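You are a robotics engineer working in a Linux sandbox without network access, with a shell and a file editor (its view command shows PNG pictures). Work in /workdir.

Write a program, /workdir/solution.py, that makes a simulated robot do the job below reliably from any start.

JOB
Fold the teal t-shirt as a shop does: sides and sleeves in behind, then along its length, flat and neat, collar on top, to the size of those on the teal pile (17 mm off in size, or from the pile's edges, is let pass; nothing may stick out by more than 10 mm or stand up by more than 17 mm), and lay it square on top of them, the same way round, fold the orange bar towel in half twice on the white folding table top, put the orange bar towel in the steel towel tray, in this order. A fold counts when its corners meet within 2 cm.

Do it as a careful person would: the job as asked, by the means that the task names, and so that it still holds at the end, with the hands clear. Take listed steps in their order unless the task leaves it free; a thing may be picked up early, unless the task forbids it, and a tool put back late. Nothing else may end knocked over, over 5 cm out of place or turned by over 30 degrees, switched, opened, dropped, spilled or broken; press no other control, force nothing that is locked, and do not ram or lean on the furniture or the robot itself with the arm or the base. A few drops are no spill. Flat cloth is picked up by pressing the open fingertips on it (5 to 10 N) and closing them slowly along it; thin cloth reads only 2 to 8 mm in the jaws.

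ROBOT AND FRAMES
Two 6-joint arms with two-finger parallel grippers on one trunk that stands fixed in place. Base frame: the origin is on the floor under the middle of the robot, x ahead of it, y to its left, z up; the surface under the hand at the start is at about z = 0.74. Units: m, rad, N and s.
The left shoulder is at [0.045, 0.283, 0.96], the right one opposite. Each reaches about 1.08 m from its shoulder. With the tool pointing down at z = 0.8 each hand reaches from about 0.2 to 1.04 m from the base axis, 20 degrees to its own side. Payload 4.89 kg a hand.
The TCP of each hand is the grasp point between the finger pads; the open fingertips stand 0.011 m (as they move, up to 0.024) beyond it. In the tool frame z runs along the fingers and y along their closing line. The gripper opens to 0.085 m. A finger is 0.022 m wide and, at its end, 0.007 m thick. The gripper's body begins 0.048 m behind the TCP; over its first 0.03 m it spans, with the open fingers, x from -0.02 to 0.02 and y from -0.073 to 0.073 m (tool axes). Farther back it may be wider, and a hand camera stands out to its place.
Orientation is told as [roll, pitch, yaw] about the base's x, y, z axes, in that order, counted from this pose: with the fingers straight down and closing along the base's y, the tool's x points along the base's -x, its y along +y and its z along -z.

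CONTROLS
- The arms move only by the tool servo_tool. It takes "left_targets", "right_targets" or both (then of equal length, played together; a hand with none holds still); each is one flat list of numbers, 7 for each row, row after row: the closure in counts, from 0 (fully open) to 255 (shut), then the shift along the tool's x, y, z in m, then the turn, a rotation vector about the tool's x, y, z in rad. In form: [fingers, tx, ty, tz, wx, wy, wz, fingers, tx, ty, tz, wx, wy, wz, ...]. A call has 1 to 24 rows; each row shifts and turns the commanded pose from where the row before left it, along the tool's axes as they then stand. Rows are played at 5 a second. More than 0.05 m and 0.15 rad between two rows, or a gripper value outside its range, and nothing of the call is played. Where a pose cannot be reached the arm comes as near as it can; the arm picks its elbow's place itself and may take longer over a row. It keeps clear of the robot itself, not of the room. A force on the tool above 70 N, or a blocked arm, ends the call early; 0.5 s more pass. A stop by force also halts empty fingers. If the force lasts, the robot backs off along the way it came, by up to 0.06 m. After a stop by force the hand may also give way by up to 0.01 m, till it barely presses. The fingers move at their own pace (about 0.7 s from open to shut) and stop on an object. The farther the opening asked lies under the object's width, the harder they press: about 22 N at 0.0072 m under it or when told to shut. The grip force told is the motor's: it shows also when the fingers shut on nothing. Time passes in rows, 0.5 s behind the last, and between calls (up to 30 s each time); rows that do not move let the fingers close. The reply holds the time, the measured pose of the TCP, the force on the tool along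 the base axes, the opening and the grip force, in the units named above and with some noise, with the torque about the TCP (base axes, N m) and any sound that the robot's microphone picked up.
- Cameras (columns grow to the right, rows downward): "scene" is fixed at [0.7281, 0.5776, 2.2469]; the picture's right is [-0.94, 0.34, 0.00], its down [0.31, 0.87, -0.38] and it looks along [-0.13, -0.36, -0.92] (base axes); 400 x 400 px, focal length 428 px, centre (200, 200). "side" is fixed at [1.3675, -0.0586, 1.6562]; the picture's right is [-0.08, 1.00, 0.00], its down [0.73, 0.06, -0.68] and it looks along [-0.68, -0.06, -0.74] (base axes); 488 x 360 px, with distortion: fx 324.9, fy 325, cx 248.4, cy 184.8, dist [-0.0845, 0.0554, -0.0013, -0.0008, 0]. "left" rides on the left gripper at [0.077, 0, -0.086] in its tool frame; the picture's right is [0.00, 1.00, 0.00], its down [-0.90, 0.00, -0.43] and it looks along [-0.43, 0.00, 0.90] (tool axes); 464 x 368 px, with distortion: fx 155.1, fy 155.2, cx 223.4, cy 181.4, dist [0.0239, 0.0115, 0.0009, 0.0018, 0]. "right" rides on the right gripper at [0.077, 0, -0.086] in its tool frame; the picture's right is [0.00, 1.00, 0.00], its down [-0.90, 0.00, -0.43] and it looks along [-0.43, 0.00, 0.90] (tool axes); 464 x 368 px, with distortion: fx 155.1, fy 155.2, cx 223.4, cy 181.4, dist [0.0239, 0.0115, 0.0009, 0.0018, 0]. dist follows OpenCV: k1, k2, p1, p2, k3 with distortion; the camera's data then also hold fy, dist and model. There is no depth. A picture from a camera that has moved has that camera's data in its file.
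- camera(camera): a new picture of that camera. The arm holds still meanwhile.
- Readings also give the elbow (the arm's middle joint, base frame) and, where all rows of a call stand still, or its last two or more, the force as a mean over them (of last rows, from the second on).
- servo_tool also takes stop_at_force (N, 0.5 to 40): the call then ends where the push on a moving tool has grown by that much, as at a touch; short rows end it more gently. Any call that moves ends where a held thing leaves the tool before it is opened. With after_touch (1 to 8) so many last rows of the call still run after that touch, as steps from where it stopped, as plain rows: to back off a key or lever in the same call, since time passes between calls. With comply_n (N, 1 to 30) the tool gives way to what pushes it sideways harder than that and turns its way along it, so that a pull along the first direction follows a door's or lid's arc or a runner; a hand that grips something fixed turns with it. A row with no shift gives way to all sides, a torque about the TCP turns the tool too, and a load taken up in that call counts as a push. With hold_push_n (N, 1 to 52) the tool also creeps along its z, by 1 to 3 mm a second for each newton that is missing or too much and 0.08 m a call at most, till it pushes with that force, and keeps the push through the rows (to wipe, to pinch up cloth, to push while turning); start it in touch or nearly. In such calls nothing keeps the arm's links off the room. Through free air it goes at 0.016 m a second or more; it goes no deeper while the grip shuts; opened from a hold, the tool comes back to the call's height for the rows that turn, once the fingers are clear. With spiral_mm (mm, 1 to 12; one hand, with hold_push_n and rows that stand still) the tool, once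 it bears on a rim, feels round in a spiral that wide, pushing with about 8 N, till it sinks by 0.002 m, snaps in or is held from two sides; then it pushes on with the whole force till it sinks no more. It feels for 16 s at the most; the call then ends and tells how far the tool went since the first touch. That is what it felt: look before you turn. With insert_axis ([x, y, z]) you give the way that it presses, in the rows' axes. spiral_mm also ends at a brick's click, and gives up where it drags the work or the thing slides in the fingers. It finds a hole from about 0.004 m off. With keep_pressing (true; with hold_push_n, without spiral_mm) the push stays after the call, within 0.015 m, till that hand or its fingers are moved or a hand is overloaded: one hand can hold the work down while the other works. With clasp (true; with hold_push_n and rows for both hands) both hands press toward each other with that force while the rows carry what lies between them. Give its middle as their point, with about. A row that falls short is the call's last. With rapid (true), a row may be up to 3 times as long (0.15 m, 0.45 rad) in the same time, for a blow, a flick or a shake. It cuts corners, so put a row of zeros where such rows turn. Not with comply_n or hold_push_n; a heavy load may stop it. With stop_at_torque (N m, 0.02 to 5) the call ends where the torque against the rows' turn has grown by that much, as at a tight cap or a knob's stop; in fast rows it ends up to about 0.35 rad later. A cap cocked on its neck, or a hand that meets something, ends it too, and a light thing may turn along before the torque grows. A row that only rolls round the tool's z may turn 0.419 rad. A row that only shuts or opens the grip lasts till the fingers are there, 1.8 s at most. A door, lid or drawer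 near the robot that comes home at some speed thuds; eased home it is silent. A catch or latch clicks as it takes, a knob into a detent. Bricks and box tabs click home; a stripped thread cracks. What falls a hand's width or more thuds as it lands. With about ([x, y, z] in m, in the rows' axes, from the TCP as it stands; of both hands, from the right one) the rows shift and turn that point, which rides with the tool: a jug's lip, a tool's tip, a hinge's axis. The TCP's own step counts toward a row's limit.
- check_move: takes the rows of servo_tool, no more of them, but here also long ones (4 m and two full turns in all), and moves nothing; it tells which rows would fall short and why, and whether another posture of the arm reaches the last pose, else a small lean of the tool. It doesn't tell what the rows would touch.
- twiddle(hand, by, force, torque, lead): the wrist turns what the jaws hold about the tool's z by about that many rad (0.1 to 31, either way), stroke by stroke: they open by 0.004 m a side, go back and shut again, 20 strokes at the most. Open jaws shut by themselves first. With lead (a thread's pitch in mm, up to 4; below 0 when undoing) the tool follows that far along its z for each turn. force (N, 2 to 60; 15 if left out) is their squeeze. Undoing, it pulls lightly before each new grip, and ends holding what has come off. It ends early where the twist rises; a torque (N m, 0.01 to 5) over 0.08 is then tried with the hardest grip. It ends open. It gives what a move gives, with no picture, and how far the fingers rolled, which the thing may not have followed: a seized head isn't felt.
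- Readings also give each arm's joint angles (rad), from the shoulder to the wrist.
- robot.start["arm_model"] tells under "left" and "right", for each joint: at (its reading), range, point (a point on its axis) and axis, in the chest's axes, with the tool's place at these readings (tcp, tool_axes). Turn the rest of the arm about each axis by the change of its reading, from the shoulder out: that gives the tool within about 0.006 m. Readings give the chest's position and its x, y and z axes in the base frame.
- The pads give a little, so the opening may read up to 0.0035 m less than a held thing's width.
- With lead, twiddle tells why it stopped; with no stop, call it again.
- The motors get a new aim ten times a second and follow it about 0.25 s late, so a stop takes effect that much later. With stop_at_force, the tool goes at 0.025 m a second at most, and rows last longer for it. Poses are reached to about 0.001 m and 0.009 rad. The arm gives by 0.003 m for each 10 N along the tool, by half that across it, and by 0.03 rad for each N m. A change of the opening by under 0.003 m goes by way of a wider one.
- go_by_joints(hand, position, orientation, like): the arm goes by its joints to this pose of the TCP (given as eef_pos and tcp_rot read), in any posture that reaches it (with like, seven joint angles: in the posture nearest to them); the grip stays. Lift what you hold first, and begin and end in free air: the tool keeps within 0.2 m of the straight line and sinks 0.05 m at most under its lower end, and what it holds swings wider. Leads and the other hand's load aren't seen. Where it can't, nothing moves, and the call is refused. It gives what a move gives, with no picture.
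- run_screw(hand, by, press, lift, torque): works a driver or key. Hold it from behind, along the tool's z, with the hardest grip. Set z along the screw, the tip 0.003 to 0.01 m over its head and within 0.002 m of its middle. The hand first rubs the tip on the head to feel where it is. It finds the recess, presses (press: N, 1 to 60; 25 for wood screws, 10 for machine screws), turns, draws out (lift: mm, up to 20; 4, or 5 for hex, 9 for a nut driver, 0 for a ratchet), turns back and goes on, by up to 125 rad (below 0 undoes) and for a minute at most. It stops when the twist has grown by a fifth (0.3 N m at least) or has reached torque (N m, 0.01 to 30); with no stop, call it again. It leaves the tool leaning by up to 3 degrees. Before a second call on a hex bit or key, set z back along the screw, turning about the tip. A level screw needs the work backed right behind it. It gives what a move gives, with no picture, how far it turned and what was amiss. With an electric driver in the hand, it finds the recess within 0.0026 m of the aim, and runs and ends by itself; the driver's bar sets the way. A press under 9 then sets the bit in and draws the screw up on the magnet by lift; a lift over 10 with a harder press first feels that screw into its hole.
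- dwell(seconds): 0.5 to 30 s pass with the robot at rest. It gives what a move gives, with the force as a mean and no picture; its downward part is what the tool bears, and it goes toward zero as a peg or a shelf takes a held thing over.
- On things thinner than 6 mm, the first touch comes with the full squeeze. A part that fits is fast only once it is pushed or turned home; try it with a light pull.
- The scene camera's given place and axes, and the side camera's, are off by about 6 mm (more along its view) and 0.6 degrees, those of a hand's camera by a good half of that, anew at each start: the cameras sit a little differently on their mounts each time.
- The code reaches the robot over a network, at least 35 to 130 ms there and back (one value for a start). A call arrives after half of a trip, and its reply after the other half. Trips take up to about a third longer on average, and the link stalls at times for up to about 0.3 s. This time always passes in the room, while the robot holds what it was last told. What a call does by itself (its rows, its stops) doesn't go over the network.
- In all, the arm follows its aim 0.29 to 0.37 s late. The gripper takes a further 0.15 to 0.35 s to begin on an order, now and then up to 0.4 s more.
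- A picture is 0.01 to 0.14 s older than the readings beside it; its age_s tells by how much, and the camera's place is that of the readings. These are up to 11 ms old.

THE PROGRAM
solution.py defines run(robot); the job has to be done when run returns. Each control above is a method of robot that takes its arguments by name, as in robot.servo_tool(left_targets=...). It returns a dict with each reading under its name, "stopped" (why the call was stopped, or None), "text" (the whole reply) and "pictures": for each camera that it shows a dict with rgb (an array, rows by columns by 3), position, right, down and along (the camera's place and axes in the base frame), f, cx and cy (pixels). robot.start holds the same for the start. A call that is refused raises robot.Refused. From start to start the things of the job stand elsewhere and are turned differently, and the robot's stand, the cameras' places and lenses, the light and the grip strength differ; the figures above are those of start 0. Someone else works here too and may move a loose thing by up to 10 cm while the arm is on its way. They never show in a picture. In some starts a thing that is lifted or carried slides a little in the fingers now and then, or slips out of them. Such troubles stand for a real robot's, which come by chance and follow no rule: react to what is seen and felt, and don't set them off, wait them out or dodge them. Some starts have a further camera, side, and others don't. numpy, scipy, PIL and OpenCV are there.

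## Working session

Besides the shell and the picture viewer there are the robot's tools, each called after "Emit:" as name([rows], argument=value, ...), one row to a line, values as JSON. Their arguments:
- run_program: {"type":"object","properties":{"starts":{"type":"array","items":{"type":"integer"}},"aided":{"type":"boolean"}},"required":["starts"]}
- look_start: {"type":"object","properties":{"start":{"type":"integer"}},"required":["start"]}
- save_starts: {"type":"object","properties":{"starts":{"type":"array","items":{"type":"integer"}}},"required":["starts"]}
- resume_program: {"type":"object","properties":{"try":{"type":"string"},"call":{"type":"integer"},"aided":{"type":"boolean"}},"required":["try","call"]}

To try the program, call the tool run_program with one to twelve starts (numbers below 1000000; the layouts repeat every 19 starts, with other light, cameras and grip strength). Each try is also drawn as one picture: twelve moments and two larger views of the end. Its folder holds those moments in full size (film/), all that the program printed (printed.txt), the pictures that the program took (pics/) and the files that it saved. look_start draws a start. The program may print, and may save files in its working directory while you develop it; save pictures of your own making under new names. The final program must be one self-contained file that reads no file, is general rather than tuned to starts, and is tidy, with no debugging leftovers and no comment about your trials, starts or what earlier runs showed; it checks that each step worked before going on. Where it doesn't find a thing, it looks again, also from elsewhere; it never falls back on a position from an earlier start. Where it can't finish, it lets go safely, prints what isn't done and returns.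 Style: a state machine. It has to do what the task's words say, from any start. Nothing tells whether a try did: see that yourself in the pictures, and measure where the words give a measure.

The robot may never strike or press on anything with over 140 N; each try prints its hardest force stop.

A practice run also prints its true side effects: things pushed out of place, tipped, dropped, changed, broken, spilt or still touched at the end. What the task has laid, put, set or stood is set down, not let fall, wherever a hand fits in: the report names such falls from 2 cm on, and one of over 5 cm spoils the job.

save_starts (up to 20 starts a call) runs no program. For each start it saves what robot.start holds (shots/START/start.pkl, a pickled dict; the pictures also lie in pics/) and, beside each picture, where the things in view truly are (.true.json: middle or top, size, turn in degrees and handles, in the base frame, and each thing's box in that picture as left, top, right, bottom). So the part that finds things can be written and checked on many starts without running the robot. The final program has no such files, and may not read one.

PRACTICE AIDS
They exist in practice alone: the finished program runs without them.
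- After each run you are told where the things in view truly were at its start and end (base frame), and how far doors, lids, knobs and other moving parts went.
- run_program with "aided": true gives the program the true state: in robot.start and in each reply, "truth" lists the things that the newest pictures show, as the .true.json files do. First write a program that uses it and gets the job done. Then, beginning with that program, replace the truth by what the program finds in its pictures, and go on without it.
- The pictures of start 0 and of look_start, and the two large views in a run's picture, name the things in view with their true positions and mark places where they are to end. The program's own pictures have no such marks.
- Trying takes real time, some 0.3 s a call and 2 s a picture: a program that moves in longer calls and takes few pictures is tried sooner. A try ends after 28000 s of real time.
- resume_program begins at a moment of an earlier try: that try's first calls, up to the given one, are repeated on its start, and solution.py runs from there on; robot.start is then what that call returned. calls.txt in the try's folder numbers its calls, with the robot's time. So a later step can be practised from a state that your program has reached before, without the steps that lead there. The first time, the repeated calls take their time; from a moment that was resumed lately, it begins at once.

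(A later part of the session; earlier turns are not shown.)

View /workdir/dev/o.png

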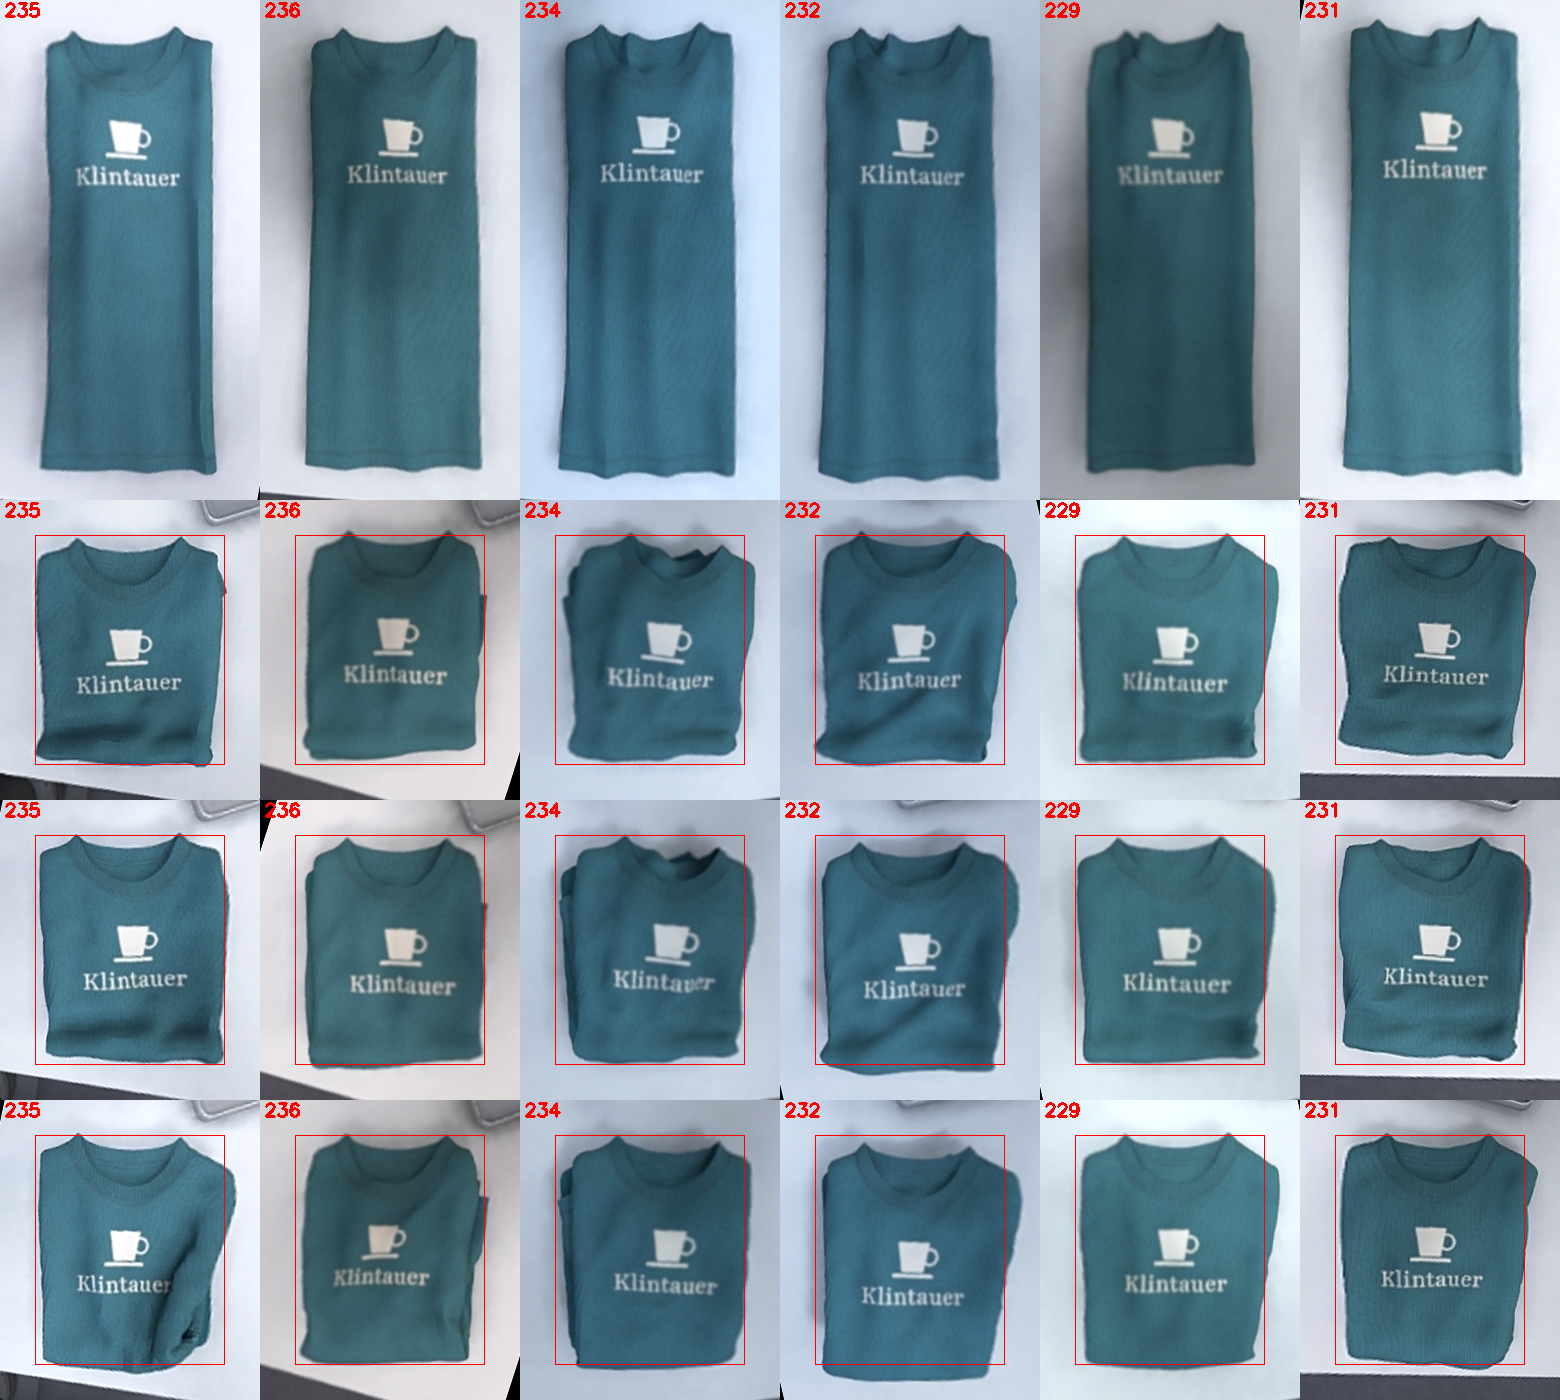

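```bash
cd /workdir; ls; ls dev; wc -l dev/motion.py dev/vision.py dev/job.py; cat dev/job.py
```

```text
dev
log.txt
pics
runs
shots
solution.py
start0
all_sc.png
all_sd.png
at.py
build.py
co.py
cs.py
dry.py
dry4.py
dryall.sh
dryall4.sh
e1.py
e2.py
e3.py
e4.py
e5.py
e6.py
e7.py
job.py
job_v1.py
job_v2.py
job_v3.py
kin.py
lay.py
lg.sh
lib0.py
lib1.py
log.py
lp.py
m.png
m2.png
mock.py
mont.py
motion.py
motion_v1.py
o.png
o0.png
o1.png
p1.py
p2.py
p3.py
sk.py
st.sh
t1.py
t2.py
t3.py
t4.py
t5.py
t6.py
tag.py
tc.py
tmpl.py
tw.py
util.py
v1.py
v2.py
v3.py
v4.py
v4.txt
v5.py
v6.py
v7.py
vision.py
vision_old.py
vision_v1.py
vision_v2.py
vw.py
vw_old.py
x1.py
x2.py
x3.py
x4.py
x5.py
x6.py
x7.py
x8.py
  277 dev/motion.py
  209 dev/vision.py
  600 dev/job.py
 1086 total


class Eyes:
    """Looks at the table with the hand cameras."""

    def __init__(self, arms):
        self.arms, self.overviews, self.last_cloth = arms, 0, None

    def overview(self):
        """The whole table, each time from other places."""
        x = (0.65, 0.57, 0.72)[self.overviews % 3]
        self.overviews += 1
        pictures = []
        for y in (0.45, 0.15):
            self.arms.go({hand: [pose((x, y * SIDE[hand]), 1.18, -SIDE[hand] * np.pi / 2, OPEN)] for hand in HANDS})
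            pictures += [self.arms.picture(hand) for hand in HANDS]
        self.arms.park()
        return TopView(pictures, (0.65, 0), np.array([0.47, 0.82]), 0.755, 0.004)

    def views(self, centre, z, height, half=0.34, pixel=0.001):
        """Two views with the hand turned by half a turn between them, so that the camera's mounting error cancels."""
        hand, views = hand_for(centre), []
        self.arms.park([other(hand)])
        for yaw in sorted((-np.pi / 2, np.pi / 2), key=lambda yaw: abs(yaw - self.arms.at[hand][YAW])):
            goal = pose(centre + direction(yaw) * (0.077 - 0.13 * height), z + height - 0.11, yaw, OPEN)
            while goal[0] > 0.5 and posture(hand, goal[None, :3], tool_axes(goal[None]))[1] < 0.02:
                goal[0] -= 0.01
            self.arms.go({hand: [self.arms.raised(hand), goal]})
            views.append(TopView([self.arms.picture(hand)], centre, half, z, pixel))
        return views

    def cloth(self, centre, colour, z, height, apart=None):
        """The outline of the cloth near centre, leaving out what lies in the polygon apart."""
        for _ in range(3):
            blobs = [min(view.blobs(colour, apart), key=lambda blob: np.linalg.norm(blob.centre - centre), default=None)
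                     for view in self.views(centre, z, height)]
            if not all(blobs):
                break
            centre = np.mean([blob.centre for blob in blobs], axis=0)
            if all(blob.whole for blob in blobs):
                points = np.vstack([blob.points[::3] - blob.centre + centre for blob in blobs])
                self.last_cloth = points, colour, apart
                return points
            height = min(height + 0.12, 0.56)
        raise Trouble(f"the {colour} cloth is not in view")

    def cloth_shift(self, hands):
        """How far the edges that the hands now see lie from the outline of the cloth that was looked at last."""
        points, colour, apart = self.last_cloth
        view = TopView([self.arms.picture(hand) for hand in hands], points.mean(0), 0.4, TABLE + 0.005, 0.002)
        edge = [point for blob in view.blobs(colour, apart) for point in blob.edge]
        return np.percentile(cKDTree(points).query(edge)[0], 70) if edge else np.inf

    def pile(self, near):
        one, two = (view.fit_pile(near.headings(6)) for view in self.views(near.origin, PILE_TOP - 0.01, 0.29, 0.27, 0.002))
        if not (one and two and one.agrees(two, 0.025)):
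            raise Trouble("the pile is not in view")
        return one.halfway(two)

    def tray(self, near):
        one, two = (view.find_tray(near.headings(3)) for view in self.views(near.origin, RIM_TOP - 0.005, 0.3, 0.27, 0.002))
        if not (one and two and one.agrees(two, 0.025)):
            raise Trouble("the tray is not in view")
        return one.halfway(two)

    def glance_at_pile(self, hand, near):
        """The pile as seen past the shirt that hangs from the hand, from its fold end and its sides."""
        blobs = TopView([self.arms.picture(hand)], near.origin, 0.27, PILE_TOP - 0.01, 0.002, blind=50).blobs("teal")
        edge = largest(blobs).edge if blobs else []
        if len(edge) < 60:
            return None
        local = near.to_local(edge)
        fit = Fit(edge, 1.04 * PILE_SHAPE, near.angle, near.point(local[:, 0].min() + PILE_SIZE[0] / 2, local[:, 1].mean()))
        return fit if fit.typical < 0.005 else None

    def glance_at_tray(self, hand, near):
        return TopView([self.arms.picture(hand)], near.origin, 0.27, RIM_TOP - 0.005, 0.002).find_tray(near.headings(3))


class Bite(NamedTuple):
    """How to pinch: the opening, the cloth's thickness under the fingers, the push, and what the jaws should then read."""
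    opening: float
    thickness: float
    push: float
    least: float
    most: float

    def holds(self, width):
        return self.least <= width <= self.most


def along_path(spots, way, path):
    """Goals for shut hands, from their spots through a path of (shift along way, height over the table[, lean toward way])."""
    def goal(xy, yaw, shift, z, lean=0.0):
        return pose(xy + shift * way, TABLE + z, yaw, 0, lean * way)

    return {hand: [goal(*spot, *stop) for stop in path] for hand, spot in spots.items()}


def drape(hang, lean):
    """The path that lays down cloth hanging so far from its crease.

    Its two ends are first trailed over the table, so that they meet; the more the wrists lean, the flatter the crease lies.
    """
    path = [(-0.085, hang + 0.032), (-0.05, hang - 0.012), (0.02, hang - 0.022), (hang - 0.037, 0.04), (hang - 0.007, 0.03)]
    return [(shift, z, lean) for shift, z in path]


class Fingers:
    """What the hands do with cloth."""

    def __init__(self, arms):
        self.arms, self.taken, self.way = arms, {}, None

    def hover(self, spots, opening, way, lean=0.0):
        """Brings the open hands over their spots, each a point and a yaw; way points from the cloth's bulk to them."""
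        self.taken, self.way = spots, way
        self.arms.go({hand: [self.arms.raised(hand), pose(xy, HOVER, yaw, opening, lean * way),
                             pose(xy, TABLE + 0.03, yaw, opening, lean * way, firm=1)] for hand, (xy, yaw) in spots.items()})

    def lower(self, hands, z):
        self.arms.go({hand: [self.arms.changed(hand, (z - self.arms.at[hand][2]) * UP)] for hand in hands}, step=0.011)

    def rub(self, openings, push, drift):
        """Moves the fingertips slowly along the cloth to new openings; the hand drifts by that share of a finger's way."""
        rows = {}
        for hand, opening in openings.items():
            start = self.arms.at[hand][WIDTH]
            widths = [start] * 2 + list(np.linspace(start, opening, 7)) + [opening]
            shifts = [drift * (start - width) / 2 + (0.0004 * (row % 2), 0) for row, width in enumerate(widths)]
            rows[hand] = [self.arms.at[hand]] + [self.arms.changed(hand, np.append(shift, 0), width)
                                                 for shift, width in zip(shifts, widths)]
        self.arms.play(rows, hold_push_n=push)

    def set_openings(self, *openings):
        self.arms.play({hand: [self.arms.at[hand]] + [self.arms.changed(hand, width=row[hand]) for row in openings]
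                        for hand in openings[0]})

    def shut(self, hands, bite):
        """Shuts the fingers; those that stop on loose cloth before they squeeze it bite again."""
        self.set_openings(dict.fromkeys(hands, 0))
        for _ in range(2):
            loose = [hand for hand in hands if self.arms.squeeze(hand) < 14 or self.arms.width(hand) > bite.most]
            if loose:
                self.set_openings({hand: self.arms.width(hand) + 0.004 for hand in loose}, dict.fromkeys(loose, 0))

    def pinch(self, hands, bite, drift=0.0):
        """Pinches up the cloth; a hand that gets too little tries wider, one that gets a wad spreads it and tries narrower."""
        above, drift = {hand: self.arms.at[hand].copy() for hand in hands}, drift * self.way
        for _ in range(3):
            self.lower(hands, TABLE + bite.thickness)
            self.rub(dict.fromkeys(hands, 0.016), bite.push, drift)
            self.shut(hands, bite)
            hands = [hand for hand in hands if not bite.holds(self.arms.width(hand))]
            if not hands:
                return
            wads = [hand for hand in hands if self.arms.width(hand) > bite.most]
            self.set_openings(dict.fromkeys(hands, 0.016))
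            if wads:
                self.rub({hand: above[hand][WIDTH] + 0.008 for hand in wads}, bite.push / 2, drift)
            for hand in hands:
                above[hand][WIDTH] += -0.006 if hand in wads else 0.008
            self.arms.go({hand: [self.arms.changed(hand, 0.004 * UP), self.arms.changed(hand, 0.025 * UP), above[hand]]
                          for hand in hands})
        raise Trouble("the fingers get no good hold of the cloth")

    def carry(self, goals, step=0.033, most_lean=0.9):
        """Moves with cloth in the hands and makes sure that it is still there."""
        self.arms.go(goals, step, most_lean)
        if any(self.arms.width(hand) < 0.001 for hand in goals):
            raise Trouble("the cloth slipped out")

    def let_go(self, hands, width, drift=(0, 0)):
        self.set_openings(dict.fromkeys(hands, width))
        goals = {}
        for hand in hands:
            out = np.append(drift, 0) - 0.035 * tool_axes(self.arms.at[hand])[:, 2]
            clear = self.arms.changed(hand, out)
            goals[hand] = [clear, pose(clear, clear[2] + 0.06, clear[YAW], width)]
        self.arms.go(goals, step=0.025)

    def put_back(self):
        """Lays what hangs from the hands back on the table, trailing behind them, and lets go."""
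        hands, goals = [hand for hand in HANDS if self.arms.at[hand][WIDTH] < 0.02], {}
        for hand in hands:
            (xy, yaw), here = self.taken[hand], self.arms.at[hand]
            drop = here[2] - TABLE - 0.03
            if drop > 0.1 or (drop > 0.02 and np.linalg.norm(here[:2] - xy) < 0.15):
                goals[hand] = [pose(xy - drop / 2 * self.way, here[2], yaw, 0), pose(xy + drop / 2 * self.way, TABLE + 0.03, yaw, 0)]
        if goals:
            with suppress(Trouble):
                self.arms.go(goals, 0.033)
        if hands:
            self.let_go(hands, 0.025)

    def share_out(self, points, way, path):
        """Gives each hand the point that suits the two arms best, and from there the path of (shift along way, height)."""
        yaw, options = closing_yaw(way), []
        for hands in (HANDS, HANDS[::-1]):
            spots = {hand: (xy, yaw) for hand, xy in zip(hands, points)}
            goals = along_path(spots, way, path)
            down = Plan(self.arms.at, {hand: [pose(xy, HOVER, yaw, 0), pose(xy, TABLE, yaw, 0, firm=1)]
                                       for hand, xy in zip(hands, points)})
            travel = sum(np.linalg.norm(xy - self.arms.at[hand][:2]) for hand, xy in zip(hands, points))
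            options.append((down.cost + Plan(down.end(), goals, 0.033).cost + 1e-3 * travel, spots, goals))
        return min(options, key=lambda option: option[0])[1:]

    def pat(self, hand, points, yaw, z):
        """Presses the open fingertips down to the height z at each point in turn."""
        z -= OPEN_TIP_RISE
        self.arms.go({hand: [self.arms.raised(hand), pose(points[0], HOVER, yaw, OPEN)]})
        self.arms.go({hand: [pose(xy, z + above, yaw, OPEN, firm=1) for xy in points
                             for above in (0.045, 0.045, 0.012, 0.003, 0, 0, 0.045)]})


SIDE_GRIPS = (0.04, 0.385)
FIRST_CREASE = (0.084, 0.083)
FIRST_LIFT = 0.105
STRIP_WIDTH = 0.165
WAIST = 0.22
WAIST_GRIPS = (0.045, -0.055)
EARLY = 0.08
PRE_TURN = 14.5
MOST_LEAN = 0.95
TAUT = 0.042
SIDE_BITE = Bite(0.038, 0.002, 6, 0.0024, 0.007)
WAIST_BITE = Bite(0.048, 0.005, 6, 0.0045, 0.0105)
PACKET_BITE = Bite(0.056, 0.012, 4, 0.0045, 0.014)
TOWEL_BITE = Bite(0.045, 0.002, 6, 0.0012, 0.005)
HALF_TOWEL_BITE = Bite(0.05, 0.003, 5, 0.002, 0.006)
RIDGE_BITE = Bite(0.05, 0.003, 5, 0.003, 0.0075)
QUARTER_TOWEL_BITE = Bite(0.038, 0.007, 4, 0.003, 0.0075)
PATS = [(0.013, -0.03), (0.013, -0.01), (0.013, 0.01), (0.013, 0.03), (0.038, 0.023), (0.038, 0), (0.038, -0.023),
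        (0.07, -0.03), (0.07, 0.03), (0.095, 0), (0.115, 0.03), (0.115, -0.03),
        (0.14, 0), (0.16, -0.03), (0.16, 0.03), (0.19, 0.03), (0.19, -0.03)]
MOST_VISITS = 9
MOST_RECOVERIES = 4
SHIRT_SLACK = 0.017
CORNER_SLACK = 0.02


def waist_spots(shirt, along, near):
    """Each hand's point and yaw on a line across the shirt."""
    side = SIDE[near] * np.sign(shirt.across[1])
    return {hand: (shirt.point(along, side * across), closing_yaw(shirt.along, -SIDE[hand] * np.pi / 2))
            for hand, across in zip((near, other(near)), WAIST_GRIPS)}


def corners_meet(towel):
    """Whether the outline is no larger than a quarter of the towel with its corners meeting."""
    return (np.ptp(towel.local, axis=0) - TOWEL_SIZE / 2).max() < CORNER_SLACK


class Slope:
    """The line down which the hanging shirt is laid on the pile, collar end first.

    Where the far hand cannot reach its foot, that hand lets go early; if that is not enough, the slope ends short
    and the near hand draws the shirt on.
    """

    def __init__(self, pile, near):
        self.pile, self.near = pile, near
        for miss in np.arange(0, 0.25, 0.01):
            self.early, self.short = min(miss, EARLY), max(0, miss - EARLY)
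            poses = self.poses(self.early, self.short)
            if Plan(poses, {hand: [poses[hand]] * 4 for hand in HANDS}, most_lean=MOST_LEAN).shortfall() < 0.002:
                return
        raise Trouble("the pile is out of reach")

    def poses(self, back, short, above=0.0):
        """Both hands, so far back from the foot of a slope that ends so far short, and so far above it."""
        foot = waist_spots(self.pile, 0.035 - PILE_SIZE[0] / 2, self.near)[self.near][0]
        across = self.pile.to_local(foot)[1]
        grip = Place(foot - short * unit(foot - self.pile.origin), self.pile.angle + PRE_TURN * short * across)
        z = PILE_TOP + 0.035 + max(back / 4, 1.025 * back - 0.0155) + above
        spots = waist_spots(Place(grip.point(0, -across), grip.angle), back, self.near)
        return {hand: pose(xy, z, yaw, 0) for hand, (xy, yaw) in spots.items()}

    def descent(self):
        """The goals of both hands; near their end they draw the shirt taut together, which keeps it square."""
        last = max(self.early, 0.02)
        stops = [self.poses(back, self.short, above) for back, above in ((last + 0.055, 0), (last, TAUT), (last, 0), (self.early, 0))]
        return {hand: [stop[hand] for stop in stops] for hand in HANDS}
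< truncated lines 371-404 >
                       "tray": "the towel is not in the tray"}
        self.towel_begun = False

    def work(self):
        state, visits = State.FIND_THINGS, Counter()
        while state is not State.DONE and visits[state] < (MOST_RECOVERIES if state is State.RECOVER else MOST_VISITS):
            visits[state] += 1
            try:
                state = getattr(self, state.name.lower())()
            except (Trouble, self.refused) as trouble:
                print(f"{state.name}: {trouble}")
                state = State.RECOVER
        for step in (self.fingers.put_back, self.arms.park):
            with suppress(Trouble, self.refused):
                step()
        print("Not done: " + "; ".join(self.undone.values()) if self.undone else "Done.")

    def recover(self):
        self.fingers.put_back()
        self.arms.park()
        return State.FIND_THINGS

    def find_things(self):
        """Finds on the whole table what is still needed, and tells where to go on."""
        view = self.eyes.overview()
        self.tray = view.find_tray(np.radians(np.arange(-90, 90, 4)))
        towels = view.blobs("orange")
        if not self.shirt_laid:
            self.pile = view.find_pile(np.radians(np.arange(-90, 90, 9)))
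        if not (self.pile and self.tray and towels):
            raise Trouble("the pile, the tray or the towel is not in view")
        self.near = hand_for(self.pile.origin)
        self.far, self.towel_at = other(self.near), largest(towels).centre
        if self.towel_laid and np.linalg.norm(self.towel_at - self.tray.origin) < 0.15:
            return State.INSPECT_TRAY
        if self.towel_begun:
            return self.look(State.INSPECT_TOWEL, self.towel_at, 0.38)
        shirts = [blob for blob in view.blobs("teal", self.round_pile()) if blob.area > 0.02]
        if shirts:
            return self.look(State.INSPECT_SHIRT, largest(shirts).centre, 0.52)
        if not self.shirt_laid:
            raise Trouble("the shirt is not in view")
        return State.INSPECT_STACK

    def look(self, state, centre, height):
        """Goes on to an inspection that looks at centre from that height."""
        self.look_at, self.look_height = centre, height
        return state

    def round_pile(self):
        return self.pile.to_base(box_shape(PILE_SIZE + 0.035))

    def inspect_shirt(self):
        """Tells from the outline how far the shirt is folded."""
        points = self.eyes.cloth(self.look_at, "teal", TABLE + 0.005, self.look_height, self.round_pile())
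        angles = [self.shirt.angle] if self.shirt else np.arange(4) * np.pi / 2
        stages = [(State.FOLD_FIRST_SIDE, 0, shirt_shape(FLAT_SIDE, FLAT_SIDE)),
                  (State.FOLD_SECOND_SIDE, 1, shirt_shape(FOLDED_SIDE, FLAT_SIDE)),
                  (State.FOLD_SECOND_SIDE, -1, shirt_shape(FLAT_SIDE, FOLDED_SIDE)),
                  (State.LIFT_STRIP, 0, shirt_shape(FOLDED_SIDE, FOLDED_SIDE)), (State.LIFT_PACKET, 0, 1.04 * PILE_SHAPE)]
        fits = [best_fit(points, shape, angles) for _, _, shape in stages]
        best = int(np.argmin([fit.error for fit in fits]))
        if fits[best].error > 0.014:
            raise Trouble("the shirt lies in no known shape")
        self.shirt, (state, self.folded_side, _) = fits[best], stages[best]
        return state

    def approach(self, spots, opening, way, lean=0.0):
        """Goes to the spots and makes sure that the cloth is still there."""
        self.fingers.hover(spots, opening, way, lean)
        if self.eyes.cloth_shift(spots) > 0.014:
            raise Trouble("the cloth is no longer where it was")

    def fold_under(self, points, way, path, bite):
        """Lifts the cloth at two points of the crease till the flap hangs, and lays it down over the flap."""
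        self.arms.park()
        spots, goals = self.fingers.share_out(points, way, path)
        self.approach(spots, bite.opening, way)
        self.fingers.pinch(HANDS, bite)
        self.fingers.carry(goals)
        self.fingers.let_go(HANDS, 0.02, 0.01 * way)

    def fold_first_side(self):
        """The lift is so low that the sleeve's tip doubles back and cannot stick out on the other side."""
        side = -np.sign(self.shirt.across @ (self.pile.origin - self.shirt.origin))
        points = [self.shirt.point(along, side * across) for along, across in zip(SIDE_GRIPS, FIRST_CREASE)]
        path = [(-0.02, 0.07), (-0.07, FIRST_LIFT), (FIRST_LIFT - 0.1, 0.035), (FIRST_LIFT - 0.07, 0.03)]
        self.fold_under(points, side * self.shirt.across, path, SIDE_BITE)
        return self.look(State.INSPECT_SHIRT, self.shirt.point(0.22, side * 0.03), 0.42)

    def fold_second_side(self):
        """Swings the second crease up about the first one, which stays where it is."""
        side, ridge = self.folded_side, SIDE_BITE.opening / 2
        edge = self.shirt.edge(1, side * FOLDED_SIDE[0][1], (0.03, 0.4))
        points = [self.shirt.point(along, edge(along) - side * STRIP_WIDTH) for along in SIDE_GRIPS]
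        path = [(STRIP_WIDTH - ridge) * direction(angle) - (STRIP_WIDTH, 0) for angle in np.radians([22, 45, 68, 90])]
        path += [(-ridge - 0.02, 0.033), (-ridge + 0.002, 0.03)]
        self.fold_under(points, -side * self.shirt.across, path, SIDE_BITE)
        return self.look(State.INSPECT_SHIRT, self.shirt.point(0.22, 0), 0.3)

    def aim_at_pile(self):
        self.pile = self.eyes.pile(self.pile)
        self.arms.park()
        if self.pile.along @ self.shirt.along < 0:
            raise Trouble("the shirt lies the other way round than the pile")

    def lift_strip(self):
        """Lifts the shirt by its waist, so that it hangs in half."""
        self.aim_at_pile()
        spots = waist_spots(self.shirt, WAIST, self.near)
        self.approach(spots, WAIST_BITE.opening, -self.shirt.along)
        self.fingers.pinch(HANDS, WAIST_BITE)
        self.fingers.carry(along_path(spots, self.shirt.along, [(0.15, 0.22), (0.15, 0.29)]))
        return State.LAY_SHIRT

    def lift_packet(self):
        """Takes up a shirt that was put back folded, by its last crease."""
        self.aim_at_pile()
        spots = waist_spots(self.shirt, 0.018 - PILE_SIZE[0] / 2, self.near)
        self.approach(spots, PACKET_BITE.opening, -self.shirt.along)
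        self.fingers.pinch(HANDS, PACKET_BITE, drift=-1)
        self.fingers.carry(along_path(spots, self.shirt.along, [(0.02, 0.06), (0.1, 0.29)]))
        return State.LAY_SHIRT

    def lay_shirt(self):
        """Brings the shirt to the pile, makes sure that the pile is still there, and lays the shirt on it."""
        slope, near, far = Slope(self.pile, self.near), self.near, self.far
        early, short = slope.early, slope.short
        top = slope.poses(0.225, short)
        for back in (0, 0.06):
            self.fingers.carry({hand: [top[hand] + pose(back * self.pile.along, 0, 0, 0)] for hand in HANDS})
            seen = self.eyes.glance_at_pile(near, self.pile)
            if seen:
                break
        if not seen:
            raise Trouble("the pile is no longer in view")
        if not seen.agrees(self.pile, 0.022):
            self.pile = seen
            return State.LAY_SHIRT
        if back:
            self.fingers.carry({hand: [top[hand]] for hand in HANDS})
        self.fingers.carry(slope.descent(), 0.025, MOST_LEAN + 0.05)
        self.shirt_laid, self.patted = True, False
        if early:
            self.fingers.let_go([far], 0.025)
            self.arms.go({far: [self.arms.changed(far, (-0.1, 0.15 * SIDE[far], 0.03))]})
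            self.fingers.carry({near: [slope.poses(*at)[near] for at in ((min(early, 0.02), short), (0, short), (0, 0))]}, 0.015)
        self.fingers.let_go([near] if early else HANDS, 0.025, -0.01 * self.pile.along)
        return State.INSPECT_STACK

    def inspect_stack(self):
        """Measures the shirt against the pile's edges."""
        self.stack = self.pile.to_local(self.eyes.cloth(self.pile.origin, "teal", PILE_TOP + 0.016, 0.28))
        low, high = np.percentile(self.stack, (1, 99), axis=0)
        off = np.abs([low + PILE_SIZE / 2, high - PILE_SIZE / 2, high - low - PILE_SIZE]).max()
        if off > 0.06:
            raise Trouble("the shirt does not lie on the pile")
        if not self.patted:
            return State.PAT_STACK
        self.tick("shirt", off <= SHIRT_SLACK, f"the shirt lies {1000 * off:.0f} mm off the pile's size or edges")
        self.towel_begun = True
        return self.look(State.INSPECT_TOWEL, self.towel_at, 0.38)

    def tick(self, step, good, flaw):
        self.undone[step] = flaw
        if good:
            del self.undone[step]

    def pat_stack(self):
        """Pats the shirt flat, from its last crease to its collar."""
        along, across = self.stack.T
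        end = np.percentile(along, 5)
        sides = across[np.abs(along - end - 0.04) < 0.02]
        crease = Place(self.pile.point(end, (sides.min() + sides.max()) / 2), self.pile.angle)
        self.fingers.pat(self.near, crease.to_base(np.array(PATS)), closing_yaw(crease.across), PILE_TOP + 0.005)
        self.patted = True
        return State.INSPECT_STACK

    def inspect_towel(self):
        """Tells from the outline how far the towel is folded."""
        points = self.eyes.cloth(self.look_at, "orange", TABLE + 0.003, self.look_height)
        stages = [(State.FOLD_TOWEL_ONCE, (1, 1)), (State.FOLD_TOWEL_TWICE, (1, 0.5)), (State.LIFT_TOWEL, (0.5, 0.5))]
        fits = [best_fit(points, box_shape(TOWEL_SIZE * share), np.radians([0, 45, 90, -45])) for _, share in stages]
        best = int(np.argmin([fit.error for fit in fits]))
        self.towel, state = fits[best], stages[best][0]
        if self.towel.error > 0.014:
            raise Trouble("the towel lies in no known shape")
        if state is State.FOLD_TOWEL_ONCE and np.linalg.norm(self.towel.origin - self.folding_place()) > 0.05:
            return State.SLIDE_TOWEL
        if state is State.LIFT_TOWEL:
            self.tick("folds", corners_meet(self.towel), "the towel's corners do not meet")
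        return state

    def folding_place(self):
        return np.array([0.63, 0.08 * SIDE[self.far]])

    def slide_towel(self):
        """Draws the flat towel over the table to where both hands reach it."""
        hand, shift = hand_for(self.towel.origin), self.folding_place() - self.towel.origin
        self.approach({hand: (self.towel.origin + 0.105 * unit(shift), closing_yaw(leftward(shift)))}, OPEN, unit(shift))
        self.fingers.lower([hand], TABLE - 0.007)
        self.arms.play({hand: [self.arms.at[hand]] * 6}, hold_push_n=4)
        self.arms.go({hand: [self.arms.changed(hand, np.append(shift, 0))]}, step=0.025, hold_push_n=4)
        return self.look(State.INSPECT_TOWEL, self.folding_place(), 0.38)

    def fold_towel_once(self):
        way = self.towel.across * np.sign(self.towel.across[1]) * SIDE[self.near]
        path = [(0, 0.08)] + drape(TOWEL_SIZE[1] / 2 - 0.016, lean=0.8)
        self.fold_under([self.towel.point(along, 0) for along in (-0.145, 0.145)], way, path, TOWEL_BITE)
        return self.look(State.INSPECT_TOWEL, self.towel.origin + 0.05 * way, 0.28)

    def fold_towel_twice(self):
        """One hand pinches both layers at the first crease and raises a ridge across the middle, which the other takes."""
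        self.arms.park()
        towel, near, far = self.towel, self.near, self.far
        self.crease = way = -towel.along * np.sign(towel.along[0])
        first_crease = towel.across * np.sign(towel.across[1]) * SIDE[near]
        spots = {hand: (towel.origin + first_crease * across, closing_yaw(way, -SIDE[hand] * np.pi / 2))
                 for hand, across in ((near, TOWEL_SIZE[1] / 4 - 0.01), (far, 0.02 - TOWEL_SIZE[1] / 4))}
        self.approach(spots, HALF_TOWEL_BITE.opening, way)
        self.fingers.pinch([near], HALF_TOWEL_BITE)
        self.fingers.carry({near: [self.arms.changed(near, 0.02 * UP)]}, 0.011)
        self.fingers.lower([far], TABLE + 0.012)
        self.fingers.shut([far], RIDGE_BITE)
        if not RIDGE_BITE.holds(self.arms.width(far)):
            self.fingers.set_openings({far: RIDGE_BITE.opening})
            self.fingers.pinch([far], RIDGE_BITE)
        self.fingers.carry(along_path(spots, way, [(0, 0.06), (0, 0.1)] + drape(TOWEL_SIZE[0] / 2 - 0.016, lean=0.3)))
        self.fingers.let_go(HANDS, 0.025, 0.01 * way)
        return self.look(State.INSPECT_TOWEL, towel.origin + 0.085 * way, 0.25)

    def lift_towel(self):
        """Takes the towel by its last crease, so that it hangs folded."""
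        hand, towel = self.near, self.towel
        self.tray = self.eyes.tray(self.tray)
        self.crease = way = towel.along * np.sign(towel.along @ self.crease)
        spots = {hand: (towel.origin + way * (TOWEL_SIZE[0] / 4 - 0.006), closing_yaw(way, SIDE[hand] * np.pi / 2))}
        self.approach(spots, QUARTER_TOWEL_BITE.opening, way, lean=0.1)
        self.fingers.pinch([hand], QUARTER_TOWEL_BITE, drift=-1)
        self.fingers.carry(along_path(spots, -way, [(0.024, 0.045), (0.044, 0.08), (0.084, 0.19)]), 0.025)
        return State.LAY_TOWEL

    def lay_towel(self):
        """Brings the towel to the tray, makes sure that the tray is still there, and lays the towel in, loose end first."""
        hand, tray = self.near, self.tray
        yaw, turn = self.fingers.taken[hand][1], wrap(tray.angle - self.towel.angle, np.pi)
        if abs(yaw + turn) > 2.3:
            turn -= np.pi * np.sign(turn)
        way = turning(turn) @ self.crease

        def over(shift, z):
            return pose(tray.origin + shift * way, TABLE + z, yaw + turn, 0)

        for shift, z in ((-0.14, 0.19), (-0.03, 0.27)):
            self.fingers.carry({hand: [over(shift, z)]})
            seen = self.eyes.glance_at_tray(hand, tray)
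            if seen:
                break
        if not seen:
            raise Trouble("the tray is no longer in view")
        if not seen.agrees(tray, 0.016):
            self.tray = seen
            return State.LAY_TOWEL
        path = [(-0.14, 0.19), (-0.14, 0.145), (-0.08, 0.135), (0.033, 0.04), (0.063, 0.025)]
        self.fingers.carry({hand: [over(shift, z) for shift, z in path]}, 0.025)
        self.towel_laid, self.crease = True, way
        self.fingers.let_go([hand], 0.035)
        return State.INSPECT_TRAY

    def inspect_tray(self):
        """Makes sure that the towel lies inside the rim, still folded."""
        self.tray = tray = self.eyes.tray(self.tray)
        points = self.eyes.cloth(tray.origin, "orange", TABLE + 0.008, 0.25)
        towel = best_fit(points, box_shape(TOWEL_SIZE / 2), tray.angle + np.radians([0, 45, 90, -45]))
        inside = (np.abs(tray.to_local(points)) < TRAY_RIM / 2).all()
        self.tick("tray", inside, "the towel lies over the tray's rim")
        if not corners_meet(towel):
            self.undone["folds"] = "the towel's corners do not meet"
        return State.DONE


def run(robot):
    Job(robot).work()
```

```bash
cd /workdir; cat dev/motion.py
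```

```text
from collections import Counter
from contextlib import suppress
from enum import Enum, auto
from typing import NamedTuple

import cv2
import numpy as np
from scipy.optimize import least_squares
from scipy.spatial import cKDTree
from scipy.spatial.transform import Rotation

HANDS = ("left", "right")
SIDE = {"left": 1.0, "right": -1.0}
UP = np.array([0.0, 0.0, 1.0])
TOOL_DOWN = np.diag([-1.0, 1.0, -1.0])
TABLE = 0.74
HOVER = 0.87
TIP = 0.024
OPEN_TIP_RISE = 0.013
OPEN = 0.085
RADII = np.array([0.055, 0.06, 0.04, 0.042, 0.042, 0.042, 0.03, 0.028, 0.012])
CLEARANCE = np.where(np.minimum.outer(np.arange(9), np.arange(9)) >= 4, 0.036, 0.05)
YAW, LEAN, WIDTH, FIRM = 3, slice(4, 6), 6, 7


def unit(v):
    return v / np.maximum(np.linalg.norm(v, axis=-1, keepdims=True), 1e-9)


def heading(v):
    return float(np.arctan2(v[1], v[0]))


def direction(angle):
    return np.array([np.cos(angle), np.sin(angle)])


def leftward(v):
    return np.array([-v[1], v[0]])


def wrap(angle, period=2 * np.pi):
    return (angle + period / 2) % period - period / 2


def other(hand):
    return HANDS[hand == "left"]


def hand_for(xy):
    return HANDS[int(xy[1] < 0)]


def closing_yaw(line, near=0.0):
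    """The yaw nearest to near at which the fingers close along line."""
    return near + wrap(heading(line) - np.pi / 2 - near, np.pi)


def pose(xy, z, yaw, width, lean=(0.0, 0.0), firm=0.0):
    """Fingertips, yaw, the wrist's lean (rad, toward x and y), opening, and how firmly to keep that lean."""
    return np.array([xy[0], xy[1], z, yaw, lean[0], lean[1], width, firm], float)


def tilting(lean):
    return Rotation.from_rotvec(np.cross(UP, np.insert(lean, 2, 0.0, axis=-1)))


def tool_axes(poses):
    return (tilting(poses[..., LEAN]) * Rotation.from_rotvec(poses[..., YAW, None] * UP)).as_matrix() @ TOOL_DOWN


def posture(hand, tip, axes):
    """Capsules round an arm's links, its spare reach, and how near its wrist is to locking."""
    base = np.array([0.06, 0.42 * SIDE[hand], 0.96])
    upper, fore = 0.425, 0.392
    tx, ty, tz = axes[..., 0], axes[..., 1], axes[..., 2]
    wrist = tip - 0.266 * tz
    d = wrist - base
    swing = np.arctan2(d[:, 1], d[:, 0]) + SIDE[hand] * np.arcsin(np.minimum(0.134 / np.hypot(d[:, 0], d[:, 1]), 1))
    ahead = np.stack([np.cos(swing), np.sin(swing), 0 * swing], -1)
    inward = SIDE[hand] * np.cross(ahead, UP)
    link = unit(SIDE[hand] * np.cross(inward, tz))
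    end = wrist - 0.1 * link
    out, high = ((end - base) * ahead).sum(-1), end[:, 2] - base[2]
    span = np.hypot(out, high)
    rise = np.arctan2(high, out) + np.arccos(np.clip((span ** 2 + upper ** 2 - fore ** 2) / (2 * span * upper), -1, 1))
    elbow = base + upper * (np.cos(rise)[:, None] * ahead + np.sin(rise)[:, None] * UP)
    knuckle = tip - 0.1 * tz
    links = [(base + 0.138 * inward, elbow + 0.138 * inward), (elbow + 0.02 * inward, elbow + 0.15 * inward),
             (elbow + 0.007 * inward, end - 0.127 * inward), (end - 0.147 * inward, end), (end - 0.02 * link, wrist),
             (wrist - 0.025 * tz, tip - 0.11 * tz), (knuckle - 0.04 * ty, knuckle + 0.04 * ty),
             (tip - 0.12 * tz, tip - 0.115 * tz + 0.077 * tx), (knuckle, tip - 0.012 * tz)]
    spare = np.minimum(upper + fore - span, span - 0.22)
    return np.stack([np.stack(ends, 1) for ends in links], 1), spare, np.abs((inward * tz).sum(-1))


def gaps(one, two):
    """Distances between all capsules of two arms, row by row."""
    p, u = one[:, :, None, 0], one[:, :, None, 1] - one[:, :, None, 0]
    q, v = two[:, None, :, 0], two[:, None, :, 1] - two[:, None, :, 0]
    w = p - q
    a, b, c, d, e = (u * u).sum(-1), (u * v).sum(-1), (v * v).sum(-1), (u * w).sum(-1), (v * w).sum(-1)
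    s = np.clip((b * e - c * d) / np.maximum(a * c - b * b, 1e-12), 0, 1)
    t = np.clip((b * s + e) / c, 0, 1)
    s = np.clip((b * t - d) / a, 0, 1)
    return np.linalg.norm(w + s[..., None] * u - t[..., None] * v, axis=-1) - RADII[:, None] - RADII


def shortfalls(paths, most_lean):
    """Row by row, by how many metres the arms miss their reach, their clearances and the allowed lean."""
    misses, capsules = [], []
    for hand in HANDS:
        path = paths[hand]
        arm, spare, locking = posture(hand, path[:, :3], tool_axes(path))
        lowest = (arm[:, 5:8, :, 2].min(-1) - RADII[5:8]).min(-1)
        misses += [0.014 - spare, 0.1 * (locking - 0.92), path[:, 2] + 0.005 - lowest,
                   0.2 * (np.linalg.norm(path[:, LEAN], axis=1) - most_lean)]
        capsules.append(arm)
    misses.append(np.linalg.norm(np.maximum(CLEARANCE - gaps(*capsules), 0), axis=(1, 2)))
    return np.maximum(np.stack(misses, 1), 0)


def most_turn(a, b):
    """An upper bound on the angle through which the tool turns between two poses."""
    return np.linalg.norm(b[3:6] - a[3:6]) * np.sqrt(1 + max(np.linalg.norm(a[LEAN]), np.linalg.norm(b[LEAN])) / 2)


def interpolate(start, goals, step):
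    """Both hands' poses row by row through their goals; a hand with fewer goals waits."""
    paths = {hand: [start[hand]] for hand in HANDS}
    for k in range(max(map(len, goals.values()))):
        legs = {}
        for hand in HANDS:
            here = paths[hand][-1]
            legs[hand] = (here, goals[hand][k] if k < len(goals.get(hand, ())) else here)
        rows = max(max(np.linalg.norm(b[:3] - a[:3]) / step, most_turn(a, b) / 0.145, 1) for a, b in legs.values())
        for hand, (a, b) in legs.items():
            paths[hand] += list(np.linspace(a, b, int(np.ceil(rows - 1e-6)) + 1)[1:])
    return {hand: np.array(path) for hand, path in paths.items()}


class Plan:
    """A move through goals in which the wrists lean just enough to reach and to keep clear of each other."""

    def __init__(self, start, goals, step=0.045, most_lean=0.9):
        self.hands, self.most_lean = list(goals), most_lean
        self.paths = self.wished = interpolate(start, goals, step)
        self.cost = 0.0
        if self.shortfall() > 0:
            rows = len(self.wished["left"]) - 1
            self.shape = (rows, len(self.hands), 2)
            fit = least_squares(self.strain, np.zeros(np.prod(self.shape)), self.slopes, max_nfev=40, ftol=1e-3)
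            self.paths, self.cost = self.leaned(fit.x), fit.cost
        self.feasible = self.shortfall() < 0.004

    def shortfall(self):
        return shortfalls(self.paths, self.most_lean)[1:].max()

    def leaned(self, x):
        paths = {hand: path.copy() for hand, path in self.wished.items()}
        for i, hand in enumerate(self.hands):
            paths[hand][1:, LEAN] += x.reshape(self.shape)[:, i]
        return paths

    def row_strain(self, x):
        parts = [400 * shortfalls(self.leaned(x), self.most_lean)[1:]]
        for i, hand in enumerate(self.hands):
            extra, wished = x.reshape(self.shape)[:, i], self.wished[hand][1:]
            along_jaws = (extra * direction(wished[:, YAW] + np.pi / 2).T).sum(1)
            parts += [extra * (1 + 7 * wished[:, FIRM, None] ** 3), (60 * wished[:, FIRM] ** 3 * along_jaws)[:, None]]
        return np.hstack(parts)

    def strain(self, x):
        return np.concatenate([self.row_strain(x).ravel(), 4 * np.diff(x.reshape(self.shape), axis=0, prepend=0).ravel()])

    def slopes(self, x):
        rows, width = self.shape[0], 2 * self.shape[1]
        here = self.row_strain(x)
        slopes = np.zeros((rows, here.shape[1], rows, width))
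        for k in range(width):
            nudged = x.copy()
            nudged[k::width] += 1e-5
            slopes[np.arange(rows), :, np.arange(rows), k] = (self.row_strain(nudged) - here) / 1e-5
        return np.vstack([slopes.reshape(here.size, x.size), 4 * (np.eye(x.size) - np.eye(x.size, k=-width))])

    def end(self):
        return {hand: path[-1] for hand, path in self.paths.items()}


class Trouble(Exception):
    """A step did not go as planned."""


class Arms:
    """Keeps the commanded pose of both hands and turns paths into servo rows."""

    def __init__(self, robot):
        self.robot, self.reply, self.at = robot, robot.start, {}
        for hand in HANDS:
            self.at[hand] = pose((0, 0), 0, 0, 0 if self.reply[hand + "_grip_force"] > 5 else self.width(hand))
            self.at[hand] = self.measured(hand)

    def width(self, hand):
        return self.reply[hand + "_grip_width"]

    def squeeze(self, hand):
        return self.reply[hand + "_grip_force"]

    def push(self, hand):
        return self.reply[hand + "_wrist_force"][2]

    def measured(self, hand):
        axes = Rotation.from_euler("xyz", self.reply[hand + "_tcp_rot"]).as_matrix() @ TOOL_DOWN
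        tip = np.array(self.reply[hand + "_eef_pos"]) + TIP * axes[:, 2]
        lean = -unit(axes[:2, 2]) * np.arccos(np.clip(-axes[2, 2], -1, 1))
        yaw = heading(-(tilting(lean).inv().as_matrix() @ axes)[:, 0])
        return pose(tip, tip[2], yaw, self.at[hand][WIDTH], lean)

    def play(self, paths, **options):
        """Plays paths that begin at the commanded pose; returns whether they were played to the end."""
        fine = interpolate(self.at, {hand: list(path[1:]) for hand, path in paths.items()}, 0.046)
        rows = {}
        for hand in paths:
            axes = tool_axes(fine[hand])
            back = axes[:-1].transpose(0, 2, 1)
            shifts = (back @ np.diff(fine[hand][:, :3] - TIP * axes[..., 2], axis=0)[..., None])[..., 0]
            closure = np.clip(255 * (1 - fine[hand][1:, WIDTH] / OPEN), 0, 255)
            rows[hand] = np.column_stack([closure, shifts, Rotation.from_matrix(back @ axes[1:]).as_rotvec()]).round(6)
        count = len(fine["left"]) - 1
        for first in range(0, count, 24):
            targets = {hand + "_targets": rows[hand][first:first + 24].ravel().tolist() for hand in paths}
            self.reply = self.robot.servo_tool(**targets, **options)
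            cut_short = bool(self.reply["stopped"]) or "out of reach" in self.reply["text"]
            for hand in paths:
                self.at[hand] = fine[hand][min(first + 24, count)].copy()
                if cut_short:
                    self.at[hand] = self.measured(hand)
                elif "hold_push_n" in options:
                    self.at[hand][2] = self.measured(hand)[2] - 0.0003 * max(self.push(hand), 0)
            if cut_short:
                return False
        return True

    def go(self, goals, step=0.045, most_lean=0.9, **options):
        """Moves through the goals; open hands go on when cloth that they merely brushed is told to have left them."""
        for _ in range(3):
            plan = Plan(self.at, goals, step, most_lean)
            if not plan.feasible:
                raise Trouble("a move is out of reach")
            if self.play({hand: plan.paths[hand] for hand in goals}, **options):
                return
            if "left the tool" not in (self.reply["stopped"] or "") or any(self.at[hand][WIDTH] == 0 for hand in goals):
                break
        raise Trouble(self.reply["stopped"] or "a move fell short")

    def changed(self, hand, by=(0, 0, 0), width=None):
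        """The hand's commanded pose, shifted or with another opening."""
        new = self.at[hand].copy()
        new[:3] += by
        new[WIDTH] = new[WIDTH] if width is None else width
        return new

    def raised(self, hand):
        """The hand's commanded pose, lifted clear of all that lies on the table."""
        return self.changed(hand, UP * max(0, HOVER - self.at[hand][2]))

    def picture(self, camera):
        self.reply = {**self.reply, **self.robot.camera(camera=camera)}
        return self.reply["pictures"][camera]

    def dwell(self, seconds=0.5):
        self.reply = self.robot.dwell(seconds=seconds)

    def park(self, hands=HANDS):
        goals = {hand: [self.raised(hand), pose((0.45, 0.5 * SIDE[hand]), 1.02, 0, OPEN)] for hand in hands}
        if any(np.abs(goals[hand][1] - self.at[hand]).max() > 0.01 for hand in hands):
            self.go(goals)
```

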